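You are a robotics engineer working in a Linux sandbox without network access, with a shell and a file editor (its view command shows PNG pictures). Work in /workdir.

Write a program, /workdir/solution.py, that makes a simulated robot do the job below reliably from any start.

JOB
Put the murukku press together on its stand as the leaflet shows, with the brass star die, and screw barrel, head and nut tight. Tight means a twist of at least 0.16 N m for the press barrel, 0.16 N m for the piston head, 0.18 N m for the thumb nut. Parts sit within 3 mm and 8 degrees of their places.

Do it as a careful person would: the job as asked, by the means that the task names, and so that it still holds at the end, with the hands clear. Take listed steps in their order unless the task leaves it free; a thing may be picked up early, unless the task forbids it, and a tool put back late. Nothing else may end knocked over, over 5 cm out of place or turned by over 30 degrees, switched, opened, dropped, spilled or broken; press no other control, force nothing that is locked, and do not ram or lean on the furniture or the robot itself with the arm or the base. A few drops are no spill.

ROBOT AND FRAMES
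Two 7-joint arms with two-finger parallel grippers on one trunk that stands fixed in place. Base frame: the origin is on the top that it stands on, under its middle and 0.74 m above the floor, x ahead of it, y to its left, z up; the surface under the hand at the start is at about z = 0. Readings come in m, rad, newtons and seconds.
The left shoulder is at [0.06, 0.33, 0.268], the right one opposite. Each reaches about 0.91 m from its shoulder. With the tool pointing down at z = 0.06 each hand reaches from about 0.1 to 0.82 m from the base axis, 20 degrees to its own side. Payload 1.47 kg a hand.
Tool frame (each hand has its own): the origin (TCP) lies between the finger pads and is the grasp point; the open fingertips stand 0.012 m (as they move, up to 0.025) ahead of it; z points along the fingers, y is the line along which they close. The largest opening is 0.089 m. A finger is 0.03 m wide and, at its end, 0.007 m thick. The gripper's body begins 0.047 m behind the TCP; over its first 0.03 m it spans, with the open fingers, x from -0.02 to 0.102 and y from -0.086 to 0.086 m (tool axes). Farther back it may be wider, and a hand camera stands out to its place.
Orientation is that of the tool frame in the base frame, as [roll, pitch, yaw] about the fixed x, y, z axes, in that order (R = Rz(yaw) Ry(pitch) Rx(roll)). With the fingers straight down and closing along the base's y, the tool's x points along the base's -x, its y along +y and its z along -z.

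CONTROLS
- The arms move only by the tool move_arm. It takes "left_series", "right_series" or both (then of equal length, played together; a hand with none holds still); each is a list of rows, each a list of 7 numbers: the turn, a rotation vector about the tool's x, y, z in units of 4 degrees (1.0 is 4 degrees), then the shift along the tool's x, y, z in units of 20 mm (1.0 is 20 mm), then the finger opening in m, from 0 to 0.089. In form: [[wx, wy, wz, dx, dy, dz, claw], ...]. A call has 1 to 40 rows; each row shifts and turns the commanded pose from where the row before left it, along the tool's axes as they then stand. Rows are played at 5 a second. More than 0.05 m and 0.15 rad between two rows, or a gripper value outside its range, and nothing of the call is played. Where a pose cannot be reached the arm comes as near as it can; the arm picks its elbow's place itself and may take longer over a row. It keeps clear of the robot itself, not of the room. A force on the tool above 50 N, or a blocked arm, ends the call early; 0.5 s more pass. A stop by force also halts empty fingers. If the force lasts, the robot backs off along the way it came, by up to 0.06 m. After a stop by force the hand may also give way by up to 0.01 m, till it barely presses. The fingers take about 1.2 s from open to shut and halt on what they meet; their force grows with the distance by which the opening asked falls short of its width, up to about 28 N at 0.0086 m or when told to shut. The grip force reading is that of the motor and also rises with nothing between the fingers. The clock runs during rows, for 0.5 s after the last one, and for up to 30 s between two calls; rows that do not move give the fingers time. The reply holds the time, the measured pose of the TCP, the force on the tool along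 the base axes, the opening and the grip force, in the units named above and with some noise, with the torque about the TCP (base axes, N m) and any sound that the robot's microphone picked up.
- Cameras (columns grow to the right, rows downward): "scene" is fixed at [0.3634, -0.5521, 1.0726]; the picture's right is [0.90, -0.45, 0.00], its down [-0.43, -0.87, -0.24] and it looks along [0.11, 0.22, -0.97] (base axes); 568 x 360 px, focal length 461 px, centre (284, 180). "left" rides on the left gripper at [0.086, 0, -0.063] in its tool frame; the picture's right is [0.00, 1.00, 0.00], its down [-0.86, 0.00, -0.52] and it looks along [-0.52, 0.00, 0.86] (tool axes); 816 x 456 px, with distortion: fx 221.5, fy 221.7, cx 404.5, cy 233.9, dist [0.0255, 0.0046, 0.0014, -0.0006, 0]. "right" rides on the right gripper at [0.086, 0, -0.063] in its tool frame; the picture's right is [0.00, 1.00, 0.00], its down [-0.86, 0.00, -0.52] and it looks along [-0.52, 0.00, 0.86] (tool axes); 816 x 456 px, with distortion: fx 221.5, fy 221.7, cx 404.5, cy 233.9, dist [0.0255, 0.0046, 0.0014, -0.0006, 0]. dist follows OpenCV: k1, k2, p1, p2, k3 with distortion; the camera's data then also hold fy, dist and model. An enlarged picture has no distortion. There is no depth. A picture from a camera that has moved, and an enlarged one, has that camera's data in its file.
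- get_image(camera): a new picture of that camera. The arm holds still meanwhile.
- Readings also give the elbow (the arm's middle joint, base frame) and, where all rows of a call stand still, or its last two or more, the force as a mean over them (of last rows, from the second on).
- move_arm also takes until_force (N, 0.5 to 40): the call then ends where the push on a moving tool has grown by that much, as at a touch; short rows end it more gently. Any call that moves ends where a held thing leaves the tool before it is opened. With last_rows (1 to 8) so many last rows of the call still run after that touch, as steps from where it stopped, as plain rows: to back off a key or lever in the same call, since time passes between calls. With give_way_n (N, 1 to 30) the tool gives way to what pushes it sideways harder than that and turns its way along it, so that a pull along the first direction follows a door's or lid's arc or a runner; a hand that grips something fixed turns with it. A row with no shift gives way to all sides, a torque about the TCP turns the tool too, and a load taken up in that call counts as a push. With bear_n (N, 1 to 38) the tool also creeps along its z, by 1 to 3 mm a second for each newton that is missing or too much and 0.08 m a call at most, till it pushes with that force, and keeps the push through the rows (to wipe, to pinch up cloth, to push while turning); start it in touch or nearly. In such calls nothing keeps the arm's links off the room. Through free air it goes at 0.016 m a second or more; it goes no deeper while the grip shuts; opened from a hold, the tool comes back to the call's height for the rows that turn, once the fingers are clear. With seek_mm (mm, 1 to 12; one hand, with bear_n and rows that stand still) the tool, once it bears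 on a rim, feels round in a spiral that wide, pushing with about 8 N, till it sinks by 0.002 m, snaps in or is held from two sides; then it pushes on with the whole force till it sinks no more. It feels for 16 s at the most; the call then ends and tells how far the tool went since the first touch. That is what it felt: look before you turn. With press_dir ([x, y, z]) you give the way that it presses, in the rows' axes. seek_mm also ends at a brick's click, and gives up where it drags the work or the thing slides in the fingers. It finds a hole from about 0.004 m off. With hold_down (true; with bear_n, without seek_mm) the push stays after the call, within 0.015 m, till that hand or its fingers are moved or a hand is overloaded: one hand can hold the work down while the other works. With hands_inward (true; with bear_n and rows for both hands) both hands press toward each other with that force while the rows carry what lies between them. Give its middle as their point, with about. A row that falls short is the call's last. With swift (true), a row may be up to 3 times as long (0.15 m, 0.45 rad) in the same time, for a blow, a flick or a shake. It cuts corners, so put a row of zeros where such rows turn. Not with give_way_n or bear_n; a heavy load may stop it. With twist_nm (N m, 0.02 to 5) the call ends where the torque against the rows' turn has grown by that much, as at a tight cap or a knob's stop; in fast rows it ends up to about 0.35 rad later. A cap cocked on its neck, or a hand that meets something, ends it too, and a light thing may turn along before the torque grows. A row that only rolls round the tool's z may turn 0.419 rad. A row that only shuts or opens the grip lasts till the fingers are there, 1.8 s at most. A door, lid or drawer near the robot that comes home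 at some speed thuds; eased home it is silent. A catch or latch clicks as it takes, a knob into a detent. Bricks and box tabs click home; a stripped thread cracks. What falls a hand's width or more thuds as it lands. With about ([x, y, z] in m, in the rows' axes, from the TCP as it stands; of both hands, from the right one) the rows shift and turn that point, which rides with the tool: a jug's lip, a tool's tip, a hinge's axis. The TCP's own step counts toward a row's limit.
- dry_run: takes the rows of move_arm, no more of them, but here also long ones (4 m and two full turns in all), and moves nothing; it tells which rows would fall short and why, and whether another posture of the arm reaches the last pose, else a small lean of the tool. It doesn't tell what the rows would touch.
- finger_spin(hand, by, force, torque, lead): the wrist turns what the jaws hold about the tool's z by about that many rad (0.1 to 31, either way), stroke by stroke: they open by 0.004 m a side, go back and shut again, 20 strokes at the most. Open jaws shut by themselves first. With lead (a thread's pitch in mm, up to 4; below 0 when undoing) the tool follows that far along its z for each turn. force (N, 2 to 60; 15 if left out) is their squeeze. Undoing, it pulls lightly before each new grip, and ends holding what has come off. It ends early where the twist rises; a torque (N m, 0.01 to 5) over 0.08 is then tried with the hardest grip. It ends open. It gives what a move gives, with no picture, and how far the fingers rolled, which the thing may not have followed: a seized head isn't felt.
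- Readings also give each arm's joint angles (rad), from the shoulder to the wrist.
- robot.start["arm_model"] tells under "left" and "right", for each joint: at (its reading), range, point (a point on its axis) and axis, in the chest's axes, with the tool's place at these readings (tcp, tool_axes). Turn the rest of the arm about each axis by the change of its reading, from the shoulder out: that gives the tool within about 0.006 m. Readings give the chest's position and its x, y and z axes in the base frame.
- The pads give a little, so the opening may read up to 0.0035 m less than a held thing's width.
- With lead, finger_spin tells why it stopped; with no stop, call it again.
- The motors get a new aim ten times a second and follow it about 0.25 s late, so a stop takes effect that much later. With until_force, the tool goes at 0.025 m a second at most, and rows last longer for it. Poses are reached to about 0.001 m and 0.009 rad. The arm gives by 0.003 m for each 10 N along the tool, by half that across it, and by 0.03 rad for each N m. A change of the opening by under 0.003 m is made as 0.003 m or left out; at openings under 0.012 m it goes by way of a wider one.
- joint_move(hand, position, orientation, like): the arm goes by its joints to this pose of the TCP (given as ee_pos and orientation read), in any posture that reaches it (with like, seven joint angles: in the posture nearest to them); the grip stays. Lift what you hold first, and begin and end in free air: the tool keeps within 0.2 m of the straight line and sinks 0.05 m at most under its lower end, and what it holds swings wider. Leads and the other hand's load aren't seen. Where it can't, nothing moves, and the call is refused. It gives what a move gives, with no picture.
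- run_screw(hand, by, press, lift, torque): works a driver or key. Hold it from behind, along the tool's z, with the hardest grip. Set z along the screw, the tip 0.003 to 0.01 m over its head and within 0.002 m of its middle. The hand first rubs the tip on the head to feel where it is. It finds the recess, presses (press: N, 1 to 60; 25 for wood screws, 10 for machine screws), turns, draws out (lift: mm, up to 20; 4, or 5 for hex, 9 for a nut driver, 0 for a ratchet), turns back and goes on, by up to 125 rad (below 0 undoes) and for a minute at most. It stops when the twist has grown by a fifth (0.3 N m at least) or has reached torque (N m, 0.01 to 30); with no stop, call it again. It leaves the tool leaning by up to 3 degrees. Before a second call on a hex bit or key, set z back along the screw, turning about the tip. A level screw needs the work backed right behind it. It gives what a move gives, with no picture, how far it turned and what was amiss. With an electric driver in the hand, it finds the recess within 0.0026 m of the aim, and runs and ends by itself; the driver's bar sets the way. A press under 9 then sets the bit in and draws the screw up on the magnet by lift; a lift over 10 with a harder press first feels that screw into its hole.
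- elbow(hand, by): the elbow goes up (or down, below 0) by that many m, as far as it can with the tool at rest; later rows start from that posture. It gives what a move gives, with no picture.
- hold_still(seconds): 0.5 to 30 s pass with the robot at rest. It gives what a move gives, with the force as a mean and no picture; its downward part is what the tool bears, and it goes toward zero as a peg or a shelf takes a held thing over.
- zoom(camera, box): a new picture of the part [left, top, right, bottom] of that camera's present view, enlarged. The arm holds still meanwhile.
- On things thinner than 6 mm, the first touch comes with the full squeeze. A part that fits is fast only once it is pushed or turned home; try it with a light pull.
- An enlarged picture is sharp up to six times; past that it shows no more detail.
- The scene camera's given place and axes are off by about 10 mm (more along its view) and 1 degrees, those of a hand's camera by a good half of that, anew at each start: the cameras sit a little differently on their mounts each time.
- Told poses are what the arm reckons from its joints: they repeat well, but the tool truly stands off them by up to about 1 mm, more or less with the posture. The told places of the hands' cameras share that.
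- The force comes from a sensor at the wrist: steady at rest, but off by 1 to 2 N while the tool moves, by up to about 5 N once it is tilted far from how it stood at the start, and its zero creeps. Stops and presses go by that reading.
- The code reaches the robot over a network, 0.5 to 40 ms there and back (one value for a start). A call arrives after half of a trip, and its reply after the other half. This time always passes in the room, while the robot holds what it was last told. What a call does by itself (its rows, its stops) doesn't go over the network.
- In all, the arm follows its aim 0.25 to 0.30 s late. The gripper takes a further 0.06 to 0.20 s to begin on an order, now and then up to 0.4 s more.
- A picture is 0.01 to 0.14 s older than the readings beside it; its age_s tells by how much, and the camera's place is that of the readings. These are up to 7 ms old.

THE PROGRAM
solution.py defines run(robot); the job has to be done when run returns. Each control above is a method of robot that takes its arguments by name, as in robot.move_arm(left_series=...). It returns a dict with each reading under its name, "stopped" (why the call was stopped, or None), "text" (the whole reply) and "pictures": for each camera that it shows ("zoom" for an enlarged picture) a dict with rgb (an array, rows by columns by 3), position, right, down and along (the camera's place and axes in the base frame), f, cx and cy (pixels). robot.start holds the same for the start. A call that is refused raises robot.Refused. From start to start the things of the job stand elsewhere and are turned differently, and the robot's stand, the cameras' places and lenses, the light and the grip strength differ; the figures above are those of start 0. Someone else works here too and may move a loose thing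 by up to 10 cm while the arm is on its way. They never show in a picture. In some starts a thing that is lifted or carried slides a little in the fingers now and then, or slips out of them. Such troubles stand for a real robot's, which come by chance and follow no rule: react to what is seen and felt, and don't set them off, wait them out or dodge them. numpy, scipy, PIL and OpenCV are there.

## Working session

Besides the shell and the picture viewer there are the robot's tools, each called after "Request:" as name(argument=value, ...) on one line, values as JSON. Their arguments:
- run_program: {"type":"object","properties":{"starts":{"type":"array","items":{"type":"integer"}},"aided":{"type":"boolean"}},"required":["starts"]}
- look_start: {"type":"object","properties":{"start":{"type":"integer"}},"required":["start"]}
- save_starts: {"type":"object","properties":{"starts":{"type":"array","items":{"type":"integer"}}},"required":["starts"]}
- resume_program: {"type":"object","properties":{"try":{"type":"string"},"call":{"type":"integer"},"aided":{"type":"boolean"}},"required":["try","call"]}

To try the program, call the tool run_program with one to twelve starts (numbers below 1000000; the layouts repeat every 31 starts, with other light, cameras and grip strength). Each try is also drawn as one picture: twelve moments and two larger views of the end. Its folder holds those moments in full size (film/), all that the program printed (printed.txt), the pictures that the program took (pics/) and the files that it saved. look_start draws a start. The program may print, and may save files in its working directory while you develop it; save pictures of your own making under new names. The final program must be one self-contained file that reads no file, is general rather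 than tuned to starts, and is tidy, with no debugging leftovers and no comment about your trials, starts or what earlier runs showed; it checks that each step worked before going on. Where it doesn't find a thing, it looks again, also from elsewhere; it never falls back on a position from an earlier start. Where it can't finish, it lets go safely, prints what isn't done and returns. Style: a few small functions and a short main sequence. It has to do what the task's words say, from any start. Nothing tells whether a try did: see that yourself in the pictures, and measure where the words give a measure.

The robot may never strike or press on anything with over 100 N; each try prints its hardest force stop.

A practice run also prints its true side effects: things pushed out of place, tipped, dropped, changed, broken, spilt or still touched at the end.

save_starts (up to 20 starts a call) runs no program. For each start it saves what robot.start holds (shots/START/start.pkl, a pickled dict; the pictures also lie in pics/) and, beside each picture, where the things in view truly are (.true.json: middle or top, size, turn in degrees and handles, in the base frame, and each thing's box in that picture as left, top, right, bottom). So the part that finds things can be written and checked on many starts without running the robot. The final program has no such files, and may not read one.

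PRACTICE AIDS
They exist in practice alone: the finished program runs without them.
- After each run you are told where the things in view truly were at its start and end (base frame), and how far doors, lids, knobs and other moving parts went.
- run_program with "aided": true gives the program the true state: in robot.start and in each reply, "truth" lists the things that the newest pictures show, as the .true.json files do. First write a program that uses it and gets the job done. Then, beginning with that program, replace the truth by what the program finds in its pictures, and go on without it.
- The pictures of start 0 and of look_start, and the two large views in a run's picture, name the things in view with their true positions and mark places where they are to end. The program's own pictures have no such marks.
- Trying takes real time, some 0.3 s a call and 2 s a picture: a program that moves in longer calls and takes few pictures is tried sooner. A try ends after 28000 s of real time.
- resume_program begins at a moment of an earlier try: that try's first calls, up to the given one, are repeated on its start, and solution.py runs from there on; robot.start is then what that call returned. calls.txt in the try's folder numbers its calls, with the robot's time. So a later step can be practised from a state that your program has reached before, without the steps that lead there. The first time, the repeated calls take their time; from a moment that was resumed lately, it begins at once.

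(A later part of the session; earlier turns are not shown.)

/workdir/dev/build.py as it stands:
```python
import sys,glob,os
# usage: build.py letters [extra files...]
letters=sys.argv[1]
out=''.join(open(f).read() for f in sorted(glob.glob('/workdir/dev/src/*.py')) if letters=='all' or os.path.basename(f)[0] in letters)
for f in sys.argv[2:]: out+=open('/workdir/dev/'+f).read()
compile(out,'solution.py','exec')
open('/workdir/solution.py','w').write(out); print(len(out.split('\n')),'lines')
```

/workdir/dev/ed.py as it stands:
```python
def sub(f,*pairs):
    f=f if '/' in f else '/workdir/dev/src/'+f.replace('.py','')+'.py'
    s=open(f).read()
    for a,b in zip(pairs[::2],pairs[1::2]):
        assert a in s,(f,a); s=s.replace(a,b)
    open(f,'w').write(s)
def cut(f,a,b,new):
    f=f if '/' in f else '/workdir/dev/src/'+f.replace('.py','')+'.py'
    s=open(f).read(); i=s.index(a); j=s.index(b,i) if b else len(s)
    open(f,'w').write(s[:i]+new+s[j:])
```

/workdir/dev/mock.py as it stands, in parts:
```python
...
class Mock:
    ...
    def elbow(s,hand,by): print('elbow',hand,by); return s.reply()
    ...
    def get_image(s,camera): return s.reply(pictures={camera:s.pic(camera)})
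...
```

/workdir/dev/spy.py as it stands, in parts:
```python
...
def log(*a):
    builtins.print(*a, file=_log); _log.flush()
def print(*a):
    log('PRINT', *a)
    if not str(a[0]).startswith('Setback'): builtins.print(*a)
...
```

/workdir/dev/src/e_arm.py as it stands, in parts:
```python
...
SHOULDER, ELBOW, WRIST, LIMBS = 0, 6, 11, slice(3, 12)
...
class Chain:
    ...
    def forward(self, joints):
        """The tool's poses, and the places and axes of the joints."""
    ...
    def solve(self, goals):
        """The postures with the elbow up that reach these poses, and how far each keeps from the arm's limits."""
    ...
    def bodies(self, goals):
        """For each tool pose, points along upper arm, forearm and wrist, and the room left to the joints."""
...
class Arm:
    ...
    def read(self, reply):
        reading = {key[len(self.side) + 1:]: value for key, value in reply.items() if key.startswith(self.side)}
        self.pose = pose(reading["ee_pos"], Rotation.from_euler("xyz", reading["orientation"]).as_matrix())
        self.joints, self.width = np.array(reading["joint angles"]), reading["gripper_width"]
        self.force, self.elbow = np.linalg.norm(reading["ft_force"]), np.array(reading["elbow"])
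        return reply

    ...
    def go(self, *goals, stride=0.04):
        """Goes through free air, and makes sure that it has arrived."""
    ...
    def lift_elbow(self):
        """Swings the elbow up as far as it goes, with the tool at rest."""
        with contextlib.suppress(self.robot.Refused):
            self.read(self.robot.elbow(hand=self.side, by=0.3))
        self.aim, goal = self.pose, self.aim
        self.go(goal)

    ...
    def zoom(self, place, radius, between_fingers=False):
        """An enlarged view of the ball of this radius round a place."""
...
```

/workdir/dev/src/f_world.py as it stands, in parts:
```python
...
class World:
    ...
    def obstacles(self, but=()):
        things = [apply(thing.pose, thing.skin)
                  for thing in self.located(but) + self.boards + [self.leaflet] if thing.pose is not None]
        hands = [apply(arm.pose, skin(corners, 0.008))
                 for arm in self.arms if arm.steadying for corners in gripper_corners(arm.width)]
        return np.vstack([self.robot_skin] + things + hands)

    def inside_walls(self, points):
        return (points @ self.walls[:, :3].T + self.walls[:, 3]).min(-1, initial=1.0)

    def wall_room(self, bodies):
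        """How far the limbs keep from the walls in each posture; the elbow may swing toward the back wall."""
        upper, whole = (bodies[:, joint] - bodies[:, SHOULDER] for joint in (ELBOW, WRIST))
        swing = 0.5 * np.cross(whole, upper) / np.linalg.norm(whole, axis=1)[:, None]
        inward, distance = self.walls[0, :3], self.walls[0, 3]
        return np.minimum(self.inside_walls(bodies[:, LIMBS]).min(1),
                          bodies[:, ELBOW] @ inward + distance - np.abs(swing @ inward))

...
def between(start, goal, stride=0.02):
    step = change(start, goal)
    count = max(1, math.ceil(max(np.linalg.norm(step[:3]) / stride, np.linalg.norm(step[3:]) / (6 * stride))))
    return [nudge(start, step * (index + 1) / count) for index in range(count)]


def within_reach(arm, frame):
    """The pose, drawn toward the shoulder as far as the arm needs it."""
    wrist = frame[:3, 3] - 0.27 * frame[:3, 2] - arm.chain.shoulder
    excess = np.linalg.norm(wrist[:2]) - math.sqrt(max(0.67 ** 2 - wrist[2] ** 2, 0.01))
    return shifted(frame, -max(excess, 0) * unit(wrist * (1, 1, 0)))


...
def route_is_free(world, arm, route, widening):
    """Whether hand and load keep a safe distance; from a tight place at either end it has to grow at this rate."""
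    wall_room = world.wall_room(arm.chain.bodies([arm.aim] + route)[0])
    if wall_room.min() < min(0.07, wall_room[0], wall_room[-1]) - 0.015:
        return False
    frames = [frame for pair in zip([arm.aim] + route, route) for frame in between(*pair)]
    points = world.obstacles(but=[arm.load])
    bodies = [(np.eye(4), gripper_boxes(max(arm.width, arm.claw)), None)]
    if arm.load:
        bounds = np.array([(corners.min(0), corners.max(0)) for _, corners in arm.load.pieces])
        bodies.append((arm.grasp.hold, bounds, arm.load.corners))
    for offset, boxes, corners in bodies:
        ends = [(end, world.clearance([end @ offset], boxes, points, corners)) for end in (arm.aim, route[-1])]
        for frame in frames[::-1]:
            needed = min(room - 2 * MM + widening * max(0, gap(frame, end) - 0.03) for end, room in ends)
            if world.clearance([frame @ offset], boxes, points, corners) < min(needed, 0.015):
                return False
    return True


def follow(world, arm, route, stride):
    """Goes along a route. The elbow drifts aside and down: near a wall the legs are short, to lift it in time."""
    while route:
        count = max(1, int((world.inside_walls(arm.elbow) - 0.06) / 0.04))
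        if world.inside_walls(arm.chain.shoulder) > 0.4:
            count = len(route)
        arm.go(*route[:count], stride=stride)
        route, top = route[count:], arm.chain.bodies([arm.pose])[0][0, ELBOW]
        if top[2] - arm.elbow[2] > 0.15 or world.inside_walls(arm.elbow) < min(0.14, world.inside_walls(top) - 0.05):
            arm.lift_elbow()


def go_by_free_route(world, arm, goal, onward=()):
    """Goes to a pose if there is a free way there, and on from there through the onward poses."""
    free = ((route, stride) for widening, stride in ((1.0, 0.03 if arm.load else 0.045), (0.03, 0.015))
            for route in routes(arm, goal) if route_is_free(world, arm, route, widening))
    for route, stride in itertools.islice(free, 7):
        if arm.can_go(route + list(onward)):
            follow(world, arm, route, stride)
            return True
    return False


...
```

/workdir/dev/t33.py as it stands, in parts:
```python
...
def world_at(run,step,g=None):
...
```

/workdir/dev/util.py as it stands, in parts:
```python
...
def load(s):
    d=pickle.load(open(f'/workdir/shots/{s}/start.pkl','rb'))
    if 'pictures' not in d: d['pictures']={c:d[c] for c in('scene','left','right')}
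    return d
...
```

```bash
cd /workdir; grep -n -e '^PRINT Setb' -e leant -e 'elbow' runs/046_*/log.txt | cut -c1-330 | sed 's/runs.046_start//; s/ f=.*q=/ q=/'
```

```text
111/log.txt:134:  #104 elbow l {'by': 0.3} t=212 p=[0.3106 0.4726 0.1399] tilt=0.2 yaw=-60 q=[ 2.2  0.6 -2.7  2.8  0.3  0.9  1.3] left hand out of reach, approached as far as the arm can: row 1
111/log.txt:291:  #236 elbow r {'by': 0.3} t=476 p=[ 0.2879 -0.1615  0.4921] tilt=5.2 yaw=-126 q=[-1.9  0.6  2.9  1.7 -0.2  1.9 -0. ] right hand out of reach, approached as far as the arm can: row 1
111/log.txt:330:  #268 elbow l {'by': 0.3} t=538 p=[0.2948 0.2117 0.1875] tilt=0.5 yaw=-165 q=[ 0.3 -0.7  0.2  2.8  0.1  1.1  0.6] left hand out of reach, approached as far as the arm can: row 1
111/log.txt:496:  #391 elbow r {'by': 0.3} t=780 p=[ 0.2963 -0.3744  0.5495] tilt=10.2 yaw=169 q=[-2.4  0.4  2.7  1.4 -0.3  2.3  0.4] right hand out of reach, approached as far as the arm can: row 1
111/log.txt:499:  #394 elbow r {'by': 0.3} t=782 p=[ 0.3009 -0.3981  0.5502] tilt=0.4 yaw=164 q=[-2.6  0.5  2.8  1.5 -0.2  2.1  0.3] right hand out of reach, approached as far as the arm can: row 1
111/log.txt:548:  #425 elbow r {'by': 0.3} t=836 p=[ 0.3008 -0.3435  0.5238] tilt=7.1 yaw=171 q=[-2.6  0.6  2.8  1.6 -0.1  2.1  0.3] right hand out of reach, approached as far as the arm can: row 1
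111/log.txt:551:  #428 elbow r {'by': 0.3} t=839 p=[ 0.2995 -0.2321  0.4705] tilt=16.7 yaw=-177 q=[-2.6  0.6  2.9  1.8  0.2  1.9  0.3] right hand out of reach, approached as far as the arm can: row 1
111/log.txt:554:  #431 elbow r {'by': 0.3} t=842 p=[ 0.298  -0.1217  0.4169] tilt=20.8 yaw=-167 q=[-2.4  0.4  3.   1.9  0.3  1.8  0.3] right hand out of reach, approached as far as the arm can: row 1
111/log.txt:569:  #443 elbow r {'by': 0.3} t=858 p=[ 0.3372 -0.1315  0.1697] tilt=12.4 yaw=-36 q=[-2.   0.4  2.7  2.6 -0.5  0.9 -1.4] right hand out of reach, approached as far as the arm can: row 1
111/log.txt:572:  #446 elbow r {'by': 0.3} t=862 p=[ 0.3666 -0.2442  0.1402] tilt=0.1 yaw=-45 q=[-2.4  0.4  2.6  2.7 -0.3  0.9 -1.9] right hand out of reach, approached as far as the arm can: row 1
112/log.txt:10:  #11 elbow l {'by': 0.3} t=16 p=[0.0445 0.0925 0.5497] tilt=0.0 yaw=68 q=[ 0.9 -0.5  0.3  1.5  0.2  2.2 -0.6] left hand out of reach, approached as far as the arm can: row 1
112/log.txt:13:  #14 elbow l {'by': 0.3} t=19 p=[0.0123 0.0842 0.5504] tilt=0.1 yaw=79 q=[ 1.1 -0.5  0.3  1.5  0.2  2.1 -0.3] left hand out of reach, approached as far as the arm can: row 1
121/log.txt:509:PRINT Setback: the right arm was stopped: stopped in row 8 (right hand): the held thing left the tool; the commanded pose is now the measured one.
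121/log.txt:540:PRINT Setback: the right arm was stopped: stopped in row 5 (right hand): the held thing left the tool; the commanded pose is now the measured one.
121/log.txt:809:  #583 elbow l {'by': 0.3} t=1156 p=[ 0.2995 -0.0765  0.205 ] tilt=65.0 yaw=-30 q=[-0.4 -0.6  1.9  2.7  1.1 -0.5 -3.1] left hand out of reach, approached as far as the arm can: row 1
122/log.txt:565:PRINT Setback: the fingers have missed the nut.
143/log.txt:125:PRINT Setback: the fingers have missed the ring.
143/log.txt:207:PRINT Setback: the right arm was stopped: stopped in row 5 (right hand): the held thing left the tool; the commanded pose is now the measured one.
174/log.txt:144:PRINT Setback: the fingers have missed the ring.
```

```bash
cd /workdir; sed -n 68,116p runs/045_start112/calls.txt | tr '\n' ';'; echo; ls runs/045_start112/pics/*.png | xargs -n1 basename | head -32 | tr '\n' ' '; python - <<'E'
import json,glob,os
for f in sorted(glob.glob('/workdir/runs/045_start112/pics/*zoom.json'))[12:24]:
    j=json.load(open(f)); print(os.path.basename(f),[round(x,3) for x in j['position']],[round(x,2) for x in j['along']])
E
```

```text
68 133.6 s dry_run;69 135.4 s move_arm;70 136.2 s move_arm;71 136.2 s zoom;72 136.8 s dry_run;73 139.2 s move_arm;74 139.3 s zoom;75 139.6 s dry_run;76 142.2 s move_arm;77 143.0 s move_arm;78 146.0 s move_arm;79 146.8 s move_arm;80 146.8 s zoom;81 150.5 s dry_run;82 152.7 s move_arm;83 154.5 s move_arm;84 155.3 s move_arm;85 155.4 s zoom;86 156.2 s move_arm;87 157.7 s move_arm;88 160.5 s dry_run;89 163.1 s move_arm;90 165.1 s move_arm;91 165.2 s zoom;92 165.4 s dry_run;93 168.0 s move_arm;94 170.4 s move_arm;95 171.8 s move_arm;96 171.9 s zoom;97 175.2 s dry_run;98 176.7 s move_arm;99 177.6 s move_arm;100 179.0 s move_arm;101 181.9 s dry_run;102 182.7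 s move_arm;103 184.0 s elbow;104 184.8 s move_arm;105 186.6 s move_arm;106 187.8 s move_arm;107 187.9 s dry_run;108 192.1 s move_arm;109 192.2 s zoom;110 192.5 s dry_run;111 197.5 s move_arm;112 197.5 s zoom;113 202.1 s dry_run;114 206.1 s move_arm;115 206.2 s zoom;116 207.1 s move_arm;
000_left.png 000_right.png 000_scene.png 006_zoom.png 023_zoom.png 026_zoom.png 030_zoom.png 033_zoom.png 037_zoom.png 040_zoom.png 045_zoom.png 048_zoom.png 052_zoom.png 055_zoom.png 059_zoom.png 070_zoom.png 076_zoom.png 080_zoom.png 084_zoom.png 087_zoom.png 094_zoom.png 100_zoom.png 107_zoom.png 113_zoom.png 128_zoom.png 131_zoom.png 135_zoom.png 143_zoom.png 151_zoom.png 154_zoom.png 157_zoom.png 161_zoom.png 070_zoom.json [0.187, -0.26, 0.304] [0.5, -0.13, -0.86]
076_zoom.json [0.543, -0.11, 0.204] [-0.14, -0.5, -0.86]
080_zoom.json [0.481, -0.102, 0.283] [-0.0, -0.52, -0.86]
084_zoom.json [0.403, -0.044, 0.204] [0.13, -0.49, -0.86]
087_zoom.json [0.27, 0.062, 0.204] [-0.14, -0.5, -0.86]
094_zoom.json [0.309, -0.08, 0.204] [-0.36, 0.37, -0.86]
100_zoom.json [0.222, -0.017, 0.206] [0.15, -0.01, -0.99]
107_zoom.json [0.292, 0.055, 0.204] [-0.26, -0.45, -0.86]
113_zoom.json [0.29, -0.093, 0.204] [-0.25, 0.45, -0.86]
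128_zoom.json [0.324, -0.009, 0.203] [-0.37, -0.36, -0.86]
131_zoom.json [0.179, -0.046, 0.203] [0.5, -0.14, -0.86]
135_zoom.json [0.174, 0.101, 0.093] [0.44, -0.84, -0.32]xargs: basename: terminated by signal 13
```

```bash
cd /workdir; cat > solution.py <<'E'
import numpy as np
def run(robot):
    s = robot.start
    print(s.get('stopped'))
    for k in ('left_ee_pos','left_orientation','left_joint angles','left_elbow','left_ft_force','left_gripper_width','right_ee_pos','right_joint angles','right_elbow'): print(k, np.round(s[k],3).tolist())
    robot.get_image(camera='scene')
E
```

```text
(no output)
```

Request:
resume_program(try="045_start112", call=105, aided=true)

```text
start 112: the program ran to its end; ended at 187 s after 1 calls; force stops 0; side effects: none; picture: runs/047_start112/film.png
truly, at the start (base frame, m): press stand middle [0.484, -0.339, 0.011], turned -157.0 degrees; die ring middle [0.357, -0.128, 0.02], turned -10.0 degrees; star die middle [0.219, -0.142, 0.022], turned -29.0 degrees; crank middle [0.565, -0.473, 0.035], turned -1.0 degrees; washer middle [0.704, -0.543, 0.023], turned -44.0 degrees; press barrel middle [0.251, -0.019, 0.037], turned -67.0 degrees; piston head middle [0.836, -0.492, 0.03], turned -50.0 degrees; thumb nut middle [0.714, -0.464, 0.019], turned -63.0 degrees; ribbon die middle [0.289, -0.181, 0.022], turned -29.0 degrees; die board middle [0.243, -0.098, 0.011], turned -29.0 degrees; murukku press leaflet middle [0.667, -0.104, 0.133], turned -46.0 degrees; sev die middle [0.149, -0.103, 0.022], turned -29.0 degrees; crank board middle [0.699, -0.462, 0.011], turned -44.0 degrees
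truly, at the end (base frame, m): press stand middle [0.484, -0.339, 0.011], turned -157.0 degrees; die ring middle [0.357, -0.128, 0.02], turned -10.0 degrees; star die middle [0.219, -0.142, 0.022], turned -29.0 degrees; crank middle [0.565, -0.473, 0.035], turned -1.0 degrees; washer middle [0.704, -0.543, 0.023], turned -44.0 degrees; press barrel middle [0.263, -0.069, 0.037], turned 29.0 degrees; piston head middle [0.836, -0.492, 0.03], turned -50.0 degrees; thumb nut middle [0.714, -0.464, 0.019], turned -63.0 degrees
None
left_ee_pos [0.228, 0.109, 0.481]
left_orientation [-3.135, -0.035, -0.813]
left_joint angles [1.517, -0.599, -0.312, 1.798, -0.206, 1.883, 0.372]
left_elbow [0.069, 0.455, 0.538]
left_ft_force [-0.1, -0.2, 0.3]
left_gripper_width 0.089
right_ee_pos [0.227, -0.516, 0.55]
right_joint angles [-0.571, -0.457, -0.14, 1.48, -0.073, 2.114, 0.108]
right_elbow [-0.013, -0.292, 0.554]
```

Request:
resume_program(try="045_start112", call=100, aided=true)

```text
start 112: the program ran to its end; ended at 179 s after 1 calls; force stops 0; side effects: none; picture: runs/048_start112/film.png
truly, at the start (base frame, m): press stand middle [0.484, -0.339, 0.011], turned -157.0 degrees; die ring middle [0.357, -0.128, 0.02], turned -10.0 degrees; star die middle [0.219, -0.142, 0.022], turned -29.0 degrees; crank middle [0.565, -0.473, 0.035], turned -1.0 degrees; washer middle [0.704, -0.543, 0.023], turned -44.0 degrees; press barrel middle [0.251, -0.019, 0.037], turned -67.0 degrees; piston head middle [0.836, -0.492, 0.03], turned -50.0 degrees; thumb nut middle [0.714, -0.464, 0.019], turned -63.0 degrees; ribbon die middle [0.289, -0.181, 0.022], turned -29.0 degrees; die board middle [0.243, -0.098, 0.011], turned -29.0 degrees;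 murukku press leaflet middle [0.667, -0.104, 0.133], turned -46.0 degrees; sev die middle [0.149, -0.103, 0.022], turned -29.0 degrees; crank board middle [0.699, -0.462, 0.011], turned -44.0 degrees
truly, at the end (base frame, m): press stand middle [0.484, -0.339, 0.011], turned -157.0 degrees; die ring middle [0.357, -0.128, 0.02], turned -10.0 degrees; star die middle [0.219, -0.142, 0.022], turned -29.0 degrees; crank middle [0.565, -0.473, 0.035], turned -1.0 degrees; washer middle [0.704, -0.543, 0.023], turned -44.0 degrees; press barrel middle [0.263, -0.069, 0.037], turned 29.0 degrees; piston head middle [0.836, -0.492, 0.03], turned -50.0 degrees; thumb nut middle [0.714, -0.464, 0.019], turned -63.0 degrees; die board middle [0.243, -0.098, 0.011], turned -29.0 degrees; sev die middle [0.149, -0.103, 0.022], turned -29.0 degrees; ribbon die middle [0.289, -0.181, 0.022], turned -29.0 degrees
None
left_ee_pos [0.243, 0.014, 0.274]
left_orientation [-3.128, -0.024, -0.958]
left_joint angles [2.056, -0.62, -0.799, 2.281, -0.466, 1.33, 0.511]
left_elbow [0.159, 0.437, 0.528]
left_ft_force [-0.1, 0.1, 0.7]
left_gripper_width 0.089
right_ee_pos [0.227, -0.516, 0.55]
right_joint angles [-0.571, -0.457, -0.14, 1.48, -0.073, 2.115, 0.108]
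right_elbow [-0.013, -0.292, 0.554]
```

Request:
resume_program(try="045_start112", call=99, aided=true)

```text
start 112: the program ran to its end; ended at 178 s after 1 calls; force stops 0; side effects: none; picture: runs/049_start112/film.png
truly, at the start (base frame, m): press stand middle [0.484, -0.339, 0.011], turned -157.0 degrees; die ring middle [0.357, -0.128, 0.02], turned -10.0 degrees; star die middle [0.219, -0.142, 0.022], turned -29.0 degrees; crank middle [0.565, -0.473, 0.035], turned -1.0 degrees; washer middle [0.704, -0.543, 0.023], turned -44.0 degrees; press barrel middle [0.251, -0.019, 0.037], turned -67.0 degrees; piston head middle [0.836, -0.492, 0.03], turned -50.0 degrees; thumb nut middle [0.714, -0.464, 0.019], turned -63.0 degrees; ribbon die middle [0.289, -0.181, 0.022], turned -29.0 degrees; die board middle [0.243, -0.098, 0.011], turned -29.0 degrees; murukku press leaflet middle [0.667, -0.104, 0.133], turned -46.0 degrees; sev die middle [0.149, -0.103, 0.022], turned -29.0 degrees; crank board middle [0.699, -0.462, 0.011], turned -44.0 degrees
truly, at the end (base frame, m): press stand middle [0.484, -0.339, 0.011], turned -157.0 degrees; die ring middle [0.357, -0.128, 0.02], turned -10.0 degrees; star die middle [0.219, -0.142, 0.022], turned -29.0 degrees; crank middle [0.565, -0.473, 0.035], turned -1.0 degrees; washer middle [0.704, -0.543, 0.023], turned -44.0 degrees; press barrel middle [0.263, -0.069, 0.037], turned 29.0 degrees; piston head middle [0.836, -0.492, 0.03], turned -50.0 degrees; thumb nut middle [0.714, -0.464, 0.019], turned -63.0 degrees; die board middle [0.243, -0.098, 0.011], turned -29.0 degrees; sev die middle [0.149, -0.103, 0.022], turned -29.0 degrees; ribbon die middle [0.289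, -0.181, 0.022], turned -29.0 degrees
None
left_ee_pos [0.244, 0.013, 0.224]
left_orientation [-3.131, -0.024, -0.96]
left_joint angles [2.066, -0.593, -0.878, 2.391, -0.503, 1.183, 0.518]
left_elbow [0.16, 0.43, 0.53]
left_ft_force [-0.4, 0.4, 0.9]
left_gripper_width 0.089
right_ee_pos [0.227, -0.516, 0.55]
right_joint angles [-0.571, -0.457, -0.14, 1.48, -0.073, 2.115, 0.108]
right_elbow [-0.013, -0.292, 0.554]
```

Request:
resume_program(try="045_start112", call=98, aided=true)

```text
start 112: the program ran to its end; ended at 177 s after 1 calls; force stops 0; side effects: none; picture: runs/050_start112/film.png
truly, at the start (base frame, m): press stand middle [0.484, -0.339, 0.011], turned -157.0 degrees; die ring middle [0.357, -0.128, 0.02], turned -10.0 degrees; star die middle [0.219, -0.142, 0.022], turned -29.0 degrees; crank middle [0.565, -0.473, 0.035], turned -1.0 degrees; washer middle [0.704, -0.543, 0.023], turned -44.0 degrees; press barrel middle [0.251, -0.019, 0.037], turned -67.0 degrees; piston head middle [0.836, -0.492, 0.03], turned -50.0 degrees; thumb nut middle [0.714, -0.464, 0.019], turned -63.0 degrees; ribbon die middle [0.289, -0.181, 0.022], turned -29.0 degrees; die board middle [0.243, -0.098, 0.011], turned -29.0 degrees; murukku press leaflet middle [0.667, -0.104, 0.133], turned -46.0 degrees; sev die middle [0.149, -0.103, 0.022], turned -29.0 degrees; crank board middle [0.699, -0.462, 0.011], turned -44.0 degrees
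truly, at the end (base frame, m): press stand middle [0.484, -0.339, 0.011], turned -157.0 degrees; die ring middle [0.357, -0.128, 0.02], turned -10.0 degrees; star die middle [0.219, -0.142, 0.022], turned -29.0 degrees; crank middle [0.565, -0.473, 0.035], turned -1.0 degrees; washer middle [0.704, -0.543, 0.023], turned -44.0 degrees; press barrel middle [0.263, -0.069, 0.037], turned 29.0 degrees; piston head middle [0.836, -0.492, 0.03], turned -50.0 degrees; thumb nut middle [0.714, -0.464, 0.019], turned -63.0 degrees; die board middle [0.243, -0.098, 0.011], turned -29.0 degrees; sev die middle [0.149, -0.103, 0.022], turned -29.0 degrees; ribbon die middle [0.289, -0.181, 0.022], turned -29.0 degrees
stopped in row 5 (left hand): the arm was blocked (forearm on something outside); the commanded pose is now the measured one
left_ee_pos [0.244, 0.012, 0.224]
left_orientation [-3.131, -0.026, -0.958]
left_joint angles [2.066, -0.595, -0.878, 2.391, -0.503, 1.183, 0.518]
left_elbow [0.16, 0.431, 0.53]
left_ft_force [-0.4, 0.2, 0.9]
left_gripper_width 0.089
right_ee_pos [0.227, -0.516, 0.55]
right_joint angles [-0.571, -0.457, -0.14, 1.48, -0.073, 2.115, 0.108]
right_elbow [-0.013, -0.292, 0.554]
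```

```bash
cd /workdir; cat dev/t51.py | head -40; sed -n 1,25p dev/t33.py; cat runs/049_start112/printed.txt | head -3
```

```text
from t33 import *
import glob,re,sys,os
g=src('abcdefghijk')
for d in sorted(glob.glob('/workdir/runs/03[2-9]_*')+glob.glob('/workdir/runs/04*')):
    rn=os.path.basename(d)
    try: g,w,r=world_at(rn,0,g)
    except Exception as e: continue
    globals().update(g); out=[]
    for side,arm in zip('lr',w.arms):
        Q=np.array([[float(x) for x in m.split()] for m in re.findall(r'#\d+ move_a %s .*? q=\[([^\]]*)\]'%side,open(d+'/log.txt').read())])
        if not len(Q): continue
        F,P,A=arm.chain.forward(Q); dist=P[:,3]@w.walls[:,:3].T+w.walls[:,3]
        J,room=arm.chain.solve(F); dev=np.linalg.norm(arm.chain.forward(J)[1][:,3]-P[:,3],axis=1)
        sh=w.walls[:,:3]@arm.chain.shoulder+w.walls[:,3]
        out.append('%s sh %.2f %.2f elb %.2f %.2f dev %.2f/%.2f'%(side,sh[0],sh[1:].min(),dist[:,0].min(),dist[:,1:].min(),np.percentile(dev,90),dev.max()))
    print(rn,'L%d'%(int(rn.split('start')[1])%31),' | '.join(out).replace('0.','.'))
"""Offline world from a checkpoint."""
from mock import *
import time
def world_at(run,step,g=None):
    g=g or src('abcdefghijk'); d='/workdir/runs/'+run; st=pickle.load(open(d+'/start.pkl','rb')); s=pickle.load(open(d+'/ck.pkl','rb'))[step][1]
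    robot=Mock(g,int(run.split('start')[1])%31); world=g['World'](robot)
    for n,(p,m) in s['things'].items(): world.things[n].pose=p
    world.stack=[world.things[n] for n in s['stack']]
    for b,p in zip(world.boards,s['boards']): b.pose=p
    world.leaflet.pose,world.walls,world.bare=s['leaflet'],s['walls'],s['bare']
    for a,e in zip(world.arms,s['arms']): a.posts=e['posts']; vars(a.eye).update(e['eye'])
    return g,world,robot
if __name__=='__main__':
  for rn,c,yaw in (('035_start8',(0.826,-0.557),-59),('035_start5',(0.257,-0.157),-28)):
    g,w,r=world_at(rn,4); globals().update(g); cr=w.things['crank']
    for sgn in (90,-90):
      cr.pose=pose((*c,0.012*(rn[-1]=='8')*0),turn(np.radians(yaw)*Z))@resting(cr,sgn)
      G=list(all_grasps(cr,False)); arm=w.arms[1]; R=reachable(w,arm,[x.tool for x in G]); pts=w.obstacles(but=[cr])
      G2=[x for x,ok in zip(G,R) if ok]; G3=[x for x in G2 if fits_round(cr,x)]; G4=[x for x in G3 if room_at(w,x.tool,x,pts)>MM]; G5=[x for x in G4 if stances(cr,x)]
      print(rn,sgn,len(G),len(G2),len(G3),len(G4),len(G5))
      for x in sorted(G5,key=lambda x:x.cost+stances(cr,x)[0][0])[:5]: print('  ',x.width,np.degrees(slant(x.tool)).round(),np.degrees(slant(inverse(x.hold))).round(),round(x.cost,2),round(stances(cr,x)[0][0],2))
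None
left_ee_pos [0.244, 0.013, 0.224]
left_orientation [-3.131, -0.024, -0.96]
```

Request:
resume_program(try="045_start112", call=95, aided=true)

```text
start 112: the program ran to its end; ended at 172 s after 1 calls; force stops 0; side effects: none; picture: runs/051_start112/film.png
truly, at the start (base frame, m): press stand middle [0.484, -0.339, 0.011], turned -157.0 degrees; die ring middle [0.357, -0.128, 0.02], turned -10.0 degrees; star die middle [0.219, -0.142, 0.022], turned -29.0 degrees; crank middle [0.565, -0.473, 0.035], turned -1.0 degrees; washer middle [0.704, -0.543, 0.023], turned -44.0 degrees; press barrel middle [0.251, -0.019, 0.037], turned -67.0 degrees; piston head middle [0.836, -0.492, 0.03], turned -50.0 degrees; thumb nut middle [0.714, -0.464, 0.019], turned -63.0 degrees; ribbon die middle [0.289, -0.181, 0.022], turned -29.0 degrees; die board middle [0.243, -0.098, 0.011], turned -29.0 degrees; murukku press leaflet middle [0.667, -0.104, 0.133], turned -46.0 degrees; sev die middle [0.149, -0.103, 0.022], turned -29.0 degrees; crank board middle [0.699, -0.462, 0.011], turned -44.0 degrees
truly, at the end (base frame, m): press stand middle [0.484, -0.339, 0.011], turned -157.0 degrees; die ring middle [0.357, -0.128, 0.02], turned -10.0 degrees; star die middle [0.219, -0.142, 0.022], turned -29.0 degrees; crank middle [0.565, -0.473, 0.035], turned -1.0 degrees; washer middle [0.704, -0.543, 0.023], turned -44.0 degrees; press barrel middle [0.263, -0.069, 0.037], turned 29.0 degrees; piston head middle [0.836, -0.492, 0.03], turned -50.0 degrees; thumb nut middle [0.714, -0.464, 0.019], turned -63.0 degrees; die board middle [0.243, -0.098, 0.011], turned -29.0 degrees; sev die middle [0.149, -0.103, 0.022], turned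 -29.0 degrees; ribbon die middle [0.289, -0.181, 0.022], turned -29.0 degrees; murukku press leaflet middle [0.667, -0.104, 0.133], turned -46.0 degrees
None
left_ee_pos [0.249, -0.019, 0.14]
left_orientation [-3.136, -0.005, -1.051]
left_joint angles [2.297, -0.326, -1.196, 2.431, -0.407, 0.871, 0.339]
left_elbow [0.147, 0.354, 0.552]
left_ft_force [-0.2, 0.0, 0.4]
left_gripper_width 0.089
right_ee_pos [0.227, -0.516, 0.55]
right_joint angles [-0.571, -0.457, -0.14, 1.48, -0.073, 2.115, 0.108]
right_elbow [-0.013, -0.292, 0.554]
```

```bash
cd /workdir; cat > dev/t55.py <<'E'
from t33 import *
import glob,re,sys,os
g=src('abcdefghijk')
g,w,r=world_at('046_start112',0,g); globals().update(g); arm=w.arms[0]
np.set_printoptions(precision=3,suppress=True,linewidth=200)
print(w.walls, arm.chain.shoulder, w.walls[:,:3]@arm.chain.shoulder+w.walls[:,3])
for q in ([2.066,-0.595,-0.878,2.391,-0.503,1.183,0.518],[1.517,-0.599,-0.312,1.798,-0.206,1.883,0.372]):
    F,P,A=arm.chain.forward(np.array([q])); print(P[0]); print('axes',A[0,3],A[0,4]); print('wall',P[0]@w.walls[0,:3]+w.walls[0,3])
    b,room=arm.chain.bodies(F); print('top',b[0,ELBOW],w.inside_walls(b[0,ELBOW]),w.wall_room(b), arm.chain.solve(F)[0])
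E
cd dev; python t55.py; cat x11.py
```

```text
[[-0.726 -0.688  0.     0.533]
 [-0.688  0.726  0.     1.253]
 [ 0.688 -0.726  0.     0.448]] [0.06  0.33  0.268] [0.262 1.451 0.25 ]
[[0.06  0.33  0.268]
 [0.06  0.33  0.268]
 [0.138 0.475 0.511]
 [0.161 0.431 0.529]
 [0.232 0.092 0.47 ]
 [0.232 0.092 0.47 ]
 [0.241 0.015 0.374]]
axes [ 0.865  0.257 -0.431] [-0.095  0.928  0.361]
wall [0.262 0.262 0.106 0.12  0.302 0.302 0.348]
top [0.033 0.377 0.561] 0.19736150719924717 [0.118] [[ 1.052 -0.361 -0.     2.417 -0.013  1.06   0.1  ]]
[[0.06  0.33  0.268]
 [0.06  0.33  0.268]
 [0.051 0.495 0.51 ]
 [0.07  0.455 0.538]
 [0.192 0.184 0.725]
 [0.192 0.184 0.725]
 [0.224 0.111 0.631]]
axes [ 0.937  0.304 -0.173] [-0.347  0.875 -0.337]
wall [0.262 0.262 0.155 0.17  0.267 0.267 0.294]
top [-0.004  0.417  0.545] 0.14266340963945967 [0.143] [[ 0.934 -0.549  0.     1.806 -0.012  1.85   0.116]]

def run(robot):
    robot = Spy(robot); world = World(robot); get_bearings(world, robot)
    arm = world.arms[1]; L = inverse(world.leaflet.pose)
    _play = Arm.play
    def play(self, rows, **o):
        r = _play(self, rows, **o); top = self.chain.bodies([self.pose])[0][0, ELBOW]
        log('ELB', len(rows), 'real', apply(L, self.elbow), 'top', apply(L, top), 'room %.3f' % world.inside_walls(self.elbow)); return r
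    Arm.play = play
    rng = np.random.default_rng(int(abs(world.leaflet.pose[0, 3]) * 1e5)); arm = min(world.arms, key=lambda a: world.inside_walls(a.chain.shoulder))
    world.stack[0].pose = pose(apply(world.leaflet.pose, -0.28 * Y))
    done = 0
    while done < 45:
        place = arm.chain.shoulder * (1, 1, 0) + rng.uniform(0.2, 0.55) * level(rng.uniform(0, 6.3)) + rng.uniform(0.16, 0.3) * Z
        f = from_above(place, rng.uniform(0, 6.3))
        if rng.uniform() < 0.4: f = f @ pose(axes=turn(rng.uniform(-1, 1) * Y))
        if apply(L, place)[1] > -0.6 and world.reaches(arm, [f])[0] and world.clearance([f], gripper_boxes(OPEN), world.obstacles()) > 0.02:
            done += 1
            try: log('TRAVEL', try_travel(world, arm, f))
            except Trouble as e: log('TROUBLE', e); arm.aim = arm.pose
```

```bash
cd /workdir/dev; cat > t56.py <<'E'
from t33 import *
import glob,re,sys,os,json
g=src('abcdefghijk'); seen=set()
for d in sorted(glob.glob('/workdir/runs/03[89]_*')+glob.glob('/workdir/runs/04[016]_*'),key=lambda d:int(d.split('start')[1])%31):
    rn=os.path.basename(d)
    try: g,w,r=world_at(rn,0,g); T=pickle.load(open(d+'/ck.pkl','rb'))[0][1]['truth']['murukku press leaflet']
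    except Exception as e: continue
    globals().update(g); out=[]
    a=np.radians(round(T['yaw']/45)*45); n=np.array([np.sin(a),-np.cos(a),0]); c=np.array(T['centre'])*(1,1,0)
    dist0=-n@c+0.097+0.21*abs(np.sin(np.radians(T['yaw'])-a))
    for side,arm in zip('lr',w.arms):
        if w.inside_walls(arm.chain.shoulder)>0.42: continue
        Q=np.array([[float(x) for x in m.split()] for m in re.findall(r'#\d+ move_a %s .*? q=\[([^\]]*)\]'%side,open(d+'/log.txt').read())])
        F,P,A=arm.chain.forward(Q); dist=P[:,3]@w.walls[:,:3].T+w.walls[:,3]
        sh=w.walls[:,:3]@arm.chain.shoulder+w.walls[:,3]
        out.append('%s sh %.2f(%.2f) %.2f elb %.2f(%.2f) %.2f'%(side,sh[0],n@arm.chain.shoulder+dist0,sh[1:].min(),dist[:,0].min(),(P[:,3]@n+dist0).min(),dist[:,1:].min()))
    if out: print(rn[:3],'L%d'%(int(rn.split('start')[1])%31),T['yaw'],'d0 %.3f'%dist0,' | '.join(out).replace('0.','.'))
E
python t56.py
```

```text
039 L1 -135.0 d0 0.532 r sh .25(.26) .16 elb .19(.19) .06
039 L3 -90.0 d0 0.677 r sh .63(.62) .17 elb .43(.42) -.02
040 L3 -90.0 d0 0.677 r sh .63(.62) .17 elb .44(.43) -.02
041 L3 -90.0 d0 0.677 r sh .63(.62) .17 elb .44(.43) -.05
039 L4 -93.0 d0 0.650 r sh .57(.59) .33 elb .46(.48) .11
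041 L4 -93.0 d0 0.650 r sh .57(.59) .33 elb .46(.48) .11
039 L5 -92.0 d0 0.629 l sh .59(.57) .30 elb .40(.38) .17
039 L8 -42.0 d0 0.499 l sh .20(.22) .25 elb .08(.10) .13
041 L8 -42.0 d0 0.499 l sh .20(.22) .25 elb .14(.15) .12
039 L11 -137.0 d0 0.495 r sh .19(.22) .16 elb .16(.20) .07
040 L11 -137.0 d0 0.495 r sh .19(.22) .16 elb .14(.18) .07
040 L12 -89.0 d0 0.742 l sh .68(.68) .34 elb .50(.50) .25
040 L13 -91.0 d0 0.597 l sh .55(.54) .38 elb .38(.37) .33 | r sh .54(.54) .40 elb .43(.43) .23
041 L14 -84.0 d0 0.637 r sh .59(.58) .35 elb .34(.32) .17
040 L14 -84.0 d0 0.637 r sh .59(.58) .35 elb .34(.31) .15
038 L15 -89.0 d0 0.640 l sh .57(.58) .42 elb .36(.37) .33 | r sh .58(.58) .36 elb .47(.47) .17
038 L16 -89.0 d0 0.648 l sh .59(.59) .41 elb .51(.51) .33 | r sh .60(.59) .37 elb .33(.32) .19
038 L17 -93.0 d0 0.698 r sh .59(.64) .18 elb .41(.45) .15
040 L18 -91.0 d0 0.688 r sh .62(.63) .22 elb .41(.42) .17
046 L18 -91.0 d0 0.688 r sh .62(.63) .23 elb .57(.57) .09
038 L19 -46.0 d0 0.499 l sh .24(.22) .25 elb .20(.19) .14
046 L19 -46.0 d0 0.499 l sh .25(.22) .25 elb .22(.19) .13
046 L19 -46.0 d0 0.499 l sh .24(.22) .25 elb .21(.18) .16
046 L19 -46.0 d0 0.499 l sh .26(.22) .25 elb .19(.15) .12
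040 L20 -135.0 d0 0.482 r sh .21(.21) .16 elb .06(.06) .05
041 L20 -135.0 d0 0.482 r sh .22(.21) .16 elb .17(.16) .07
041 L20 -135.0 d0 0.482 r sh .21(.21) .16 elb .17(.17) .07
038 L21 -46.0 d0 0.493 l sh .21(.22) .25 elb .15(.16) .13
038 L22 -91.0 d0 0.595 l sh .53(.53) .33 elb .38(.38) .23
040 L23 -86.0 d0 0.648 l sh .56(.59) .32 elb .30(.33) .21
039 L24 -91.0 d0 0.735 r sh .68(.67) .15 elb .47(.46) .07
039 L25 -91.0 d0 0.630 l sh .58(.57) .42 elb .43(.42) .18 | r sh .57(.57) .36 elb .44(.44) .15
040 L25 -91.0 d0 0.630 l sh .58(.57) .42 elb .43(.43) .16 | r sh .57(.57) .36 elb .47(.47) .17
039 L26 -44.0 d0 0.516 l sh .24(.24) .25 elb .14(.14) .15
039 L27 -45.0 d0 0.528 l sh .24(.25) .25 elb .19(.20) .15
041 L28 -44.0 d0 0.536 l sh .26(.26) .25 elb .15(.15) .12
046 L28 -44.0 d0 0.536 l sh .25(.26) .25 elb .29(.30) .05
040 L28 -44.0 d0 0.536 l sh .26(.26) .25 elb .20(.20) .00
039 L29 -47.0 d0 0.546 l sh .30(.27) .25 elb .12(.09) .14
040 L29 -47.0 d0 0.546 l sh .30(.27) .25 elb .19(.17) .17
041 L29 -47.0 d0 0.546 l sh .30(.27) .25 elb .12(.09) .14
040 L29 -47.0 d0 0.546 l sh .29(.27) .25 elb .24(.22) .11
046 L29 -47.0 d0 0.546 l sh .30(.27) .25 elb .22(.20) .16
039 L30 -45.0 d0 0.532 l sh .26(.26) .25 elb .19(.19) .14
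```

```bash
cd /workdir; cp -r dev/src dev/src_v7; python - <<'E'
import sys; sys.path.insert(0,'dev')
from ed import *
cut('f_world','def follow(','def go_by_free_route','''def mind_elbow(world, arm, route):
    """Lifts the elbow if it has drifted down or toward a wall; tells how many stops of a route are safe for it."""
    tops = arm.chain.bodies([arm.pose] + route)[0][:, ELBOW]
    rooms = world.inside_walls(tops)
    drift = rooms[0] - world.inside_walls(arm.elbow)
    if tops[0, 2] - arm.elbow[2] > 0.15 or (drift > 0.03 and rooms[:3].min() - drift < 0.18):
        arm.lift_elbow()
        drift = rooms[0] - world.inside_walls(arm.elbow)
    tight = rooms - drift - 0.03 * np.arange(len(rooms)) < 0.13
    return max(1, np.argmax(np.r_[tight, True]) - 1)


def follow(world, arm, route, stride):
    """Goes along a route; near a wall in short legs, since the elbow drifts aside as the hand moves."""
    near_wall = world.inside_walls(arm.chain.shoulder) < 0.4
    route = filled_in(arm.aim, route, 0.08) if near_wall else route
    while route:
        count = mind_elbow(world, arm, route) if near_wall else len(route)
        arm.go(*route[:count], stride=stride)
        route = route[count:]
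    mind_elbow(world, arm, [])


''')
sub('f_world','''def within_reach(''','''def filled_in(start, route, stride=0.02):
    return [frame for pair in zip([start] + route, route) for frame in between(*pair, stride)]


def within_reach(''','''    frames = [frame for pair in zip([arm.aim] + route, route) for frame in between(*pair)]
    points = world.obstacles(but=[arm.load])
''','''    frames, points = filled_in(arm.aim, route), world.obstacles(but=[arm.load])
''','''        inward, distance = self.walls[0, :3], self.walls[0, 3]
''','''        inward, distance = self.walls[0, :3], self.walls[0, 3] - 0.025
''')
E
cat dev/t14.py | head -30; cd dev; (timeout 560 python t14.py 1 7 8 11 19 20 > /tmp/n1.txt 2>&1 &); timeout 560 python t14.py 21 26 27 28 29 30 > /tmp/n2.txt 2>&1; sleep 20; cat /tmp/n1.txt /tmp/n2.txt | cut -c1-260
```

```text
"""Planning check of the whole job on the kinematic mock, perception replaced by truth."""
from mock import *
import time, traceback
def trial(s,verbose=False):
    g=src('abcdefghijk'); G=type('G',(),g); pose,turn,Z,X,Y,apply=g['pose'],g['turn'],g['Z'],g['X'],g['Y'],g['apply']
    T=true(s); robot=Mock(g,s); out=[]
    for d in glob.glob('/workdir/runs/02[35]_start%d'%s): T=dict(pickle.load(open(d+'/shots.pkl','rb'))[-1]['truth'],**T)
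    def tp(thing):
        t=T[NAMES[thing.name]]; R=turn(np.radians(t['yaw'])*Z)@turn(np.radians(t['tilt'])*X)
        f=pose(t['centre'],R)@pose(-thing.middle); low=apply(f,thing.corners)[:,2].min()
        if t['tilt']<3 or low<0: f[2,3]+=min((h-low for h in g['LEVELS']),key=abs)
        if thing.name in FLIP: f=f@pose(thing.height*Z,turn(np.pi*X))
        return f
    def identify(world,thing,*a):
        if thing.pose is not None: return True
        if NAMES[thing.name] in T: thing.pose=tp(thing); return True
    def spot(world,*a): world.stack[0].pose=tp(world.stack[0]); return True
    def map_table(world,views):
        for b,n in zip(world.boards,('die board','crank board')): b.pose=pose(T[n]['centre'][:2]+[0],turn(np.radians(T[n]['yaw'])*Z)) if n in T else None
        world.bare=world.on_bench(apply(world.leaflet.pose,g['box'](np.arange(-.55,.55,.01),np.arange(-.42,-.1,.01),[0])))
    g.update(identify=identify,spot_stand=spot,map_table=map_table,settle=lambda th,st,v,o:(st,1.0),fit=lambda th,st,*a,**k:(st,1.0),fit_mounting=lambda *a:1.0,fit_stack=lambda w,v:(w.stack[0].pose[:3,3].copy(),)*2)
    g['mistaken']=lambda *a:False; g['check_thread']=lambda *a:None
    A=g['Arm']; bp=g['best_place']; g['best_place']=lambda v,m,f,st,an:(f[0],1) if st==0 else bp(v,m,f,st,an)
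    def feel(self,goal,force=4,stride=.001):
        who=sys._getframe(1).f_code.co_name
        up=0 if force==6 else {'seat':0 if force==2 else .004,'touch_rim':.008,'feel_top':.008,'drop_die':.006,'tighten_under_palm':.005,'put_down':.012,'pick':.005}.get(who,0)
        self.move(g['shifted'](goal,up*Z),stride=.01); return up>0
    def shut_on(self,width): self.claw=0.0; robot.held[self.side]=width; self.grip(0); return True
    grip0=A.grip
    def grip(self,claw):
1 baL*(38) riL(0) stL(0) baL(0) s5.2 s5.2 heL*(34) heL(0) s5.2 s5.2 crL(0) waL(0) nuL*(17) nuL(0) s5.2 s2.9 help(65d) t=624 calls 440 pics 66 dry 0/84 cpu 82
7 baR*(40) riR(0) stR(0) baR(0) s5.2 s5.2 heR*(44) heR(0) s5.2 s5.2 crR(0) waR(0) nuR*(20) nuR(0) s5.2 s4.7 help(65d) t=649 calls 456 pics 66 dry 2/87 cpu 71
8 baL*(31) riR(0) stR(0) baR(0) s5.2 s5.2 heR*(24) heR(0) s5.2 s5.2 crR*(32) crR(0) waR(0) nuR(0) s5.2 s2.9 help(50d) t=714 calls 506 pics 70 dry 0/92 cpu 71
11 baL*(30) heL*(23) riL*(5) riL(0) stL(0) baL(0) s5.2 s5.2 heL(0) s5.2 s5.2 crL(0) waL(10) nuL*(10) nuL(0) s5.2 [Setback: the nut does not come tight.] s5.2 [Setback: the nut does not come tight.] s5.2 [Setback: the nut does not come tight.] s5.2 [Setback: th
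19 baR*(40) riR(0) stR(0) baR(0) s5.2 s5.2 heR*(43) heR(0) s5.2 s5.2 crR(0) waR(0) nuR(0) s5.2 s4.5 help(65d) t=617 calls 423 pics 62 dry 0/80 cpu 67
21 baR*(40) riR(0) stR(0) baR(0) s5.2 s5.2 heR*(44) heR(0) s5.2 s5.2 crR(0) waR(0) nuR(0) s5.2 s3.1 help(50d) t=638 calls 442 pics 62 dry 0/81 cpu 73
26 baR*(40) riR(0) stR(0) baR(0) s5.2 s5.2 heR*(14) heR(0) s5.2 s5.2 crR(0) waR(0) nuR*(39) nuR(0) s5.2 s3.4 help(50d) t=651 calls 458 pics 66 dry 0/85 cpu 82
27 baR*(40) riR(0) stR(0) baR(0) s5.2 s5.2 heR*(44) heR(0) s5.2 s5.2 crR(0) waR(0) nuR*(10) nuR(0) s5.2 s3.7 help(65d) t=658 calls 461 pics 66 dry 0/85 cpu 69
28 baR*(30) riR(0) stR(0) baR(0) s5.2 s5.2 heR*(34) heR(0) s5.2 s5.2 crR*(0) crR(0) waR(0) nuR(0) s5.2 s3.4 help(65d) t=648 calls 465 pics 66 dry 0/86 cpu 56
29 baR*(30) riR*(14) riR(0) stR(0) baR(0) s5.2 s5.2 heR*(44) heR(0) s5.2 s5.2 crR(0) waR(0) nuR*(20) nuR(0) s5.2 s3.4 help(65d) t=685 calls 488 pics 70 dry 0/90 cpu 85
30 baR*(40) riR(0) stR(0) baR(0) s5.2 s5.2 heR*(44) heR(0) s5.2 s5.2 crR(0) waR(0) nuR*(10) nuR(0) s5.2 s3.7 help(65d) t=648 calls 457 pics 66 dry 0/85 cpu 64
```

```bash
cd /workdir; pkill -f t14.py; python - <<'E'
import sys; sys.path.insert(0,'dev')
from ed import *
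sub('f_world','self.walls[0, 3] - 0.025','self.walls[0, 3]')
sub('/workdir/dev/x11.py','done < 45','done < 60')
E
cat >> dev/x11.py <<'E'
E
python dev/build.py all spy.py x11.py; cd dev; (timeout 400 python t14.py 11 > /tmp/n1.txt 2>&1 &); timeout 400 python t14.py 20 > /tmp/n2.txt 2>&1; sleep 5; cat /tmp/n1.txt /tmp/n2.txt | cut -c1-260
```

```text
2214 lines
11 baL*(30) heL*(23) riL*(5) riL(0) stL(0) baL(0) s5.2 s5.2 heL(0) s5.2 s5.2 crL(0) waL(10) nuL*(10) nuL(0) s5.2 s4.2 help(50d) t=638 calls 463 pics 70 dry 0/88 cpu 77
20 baL*(40) riL(0) stL(0) baL(0) s5.2 s5.2 heR*(34) heL(0) s5.2 s5.2 crL(0) waL(15) nuL(0) s5.2 s4.5 help(65d) t=644 calls 500 pics 66 dry 21/109 cpu 81
```

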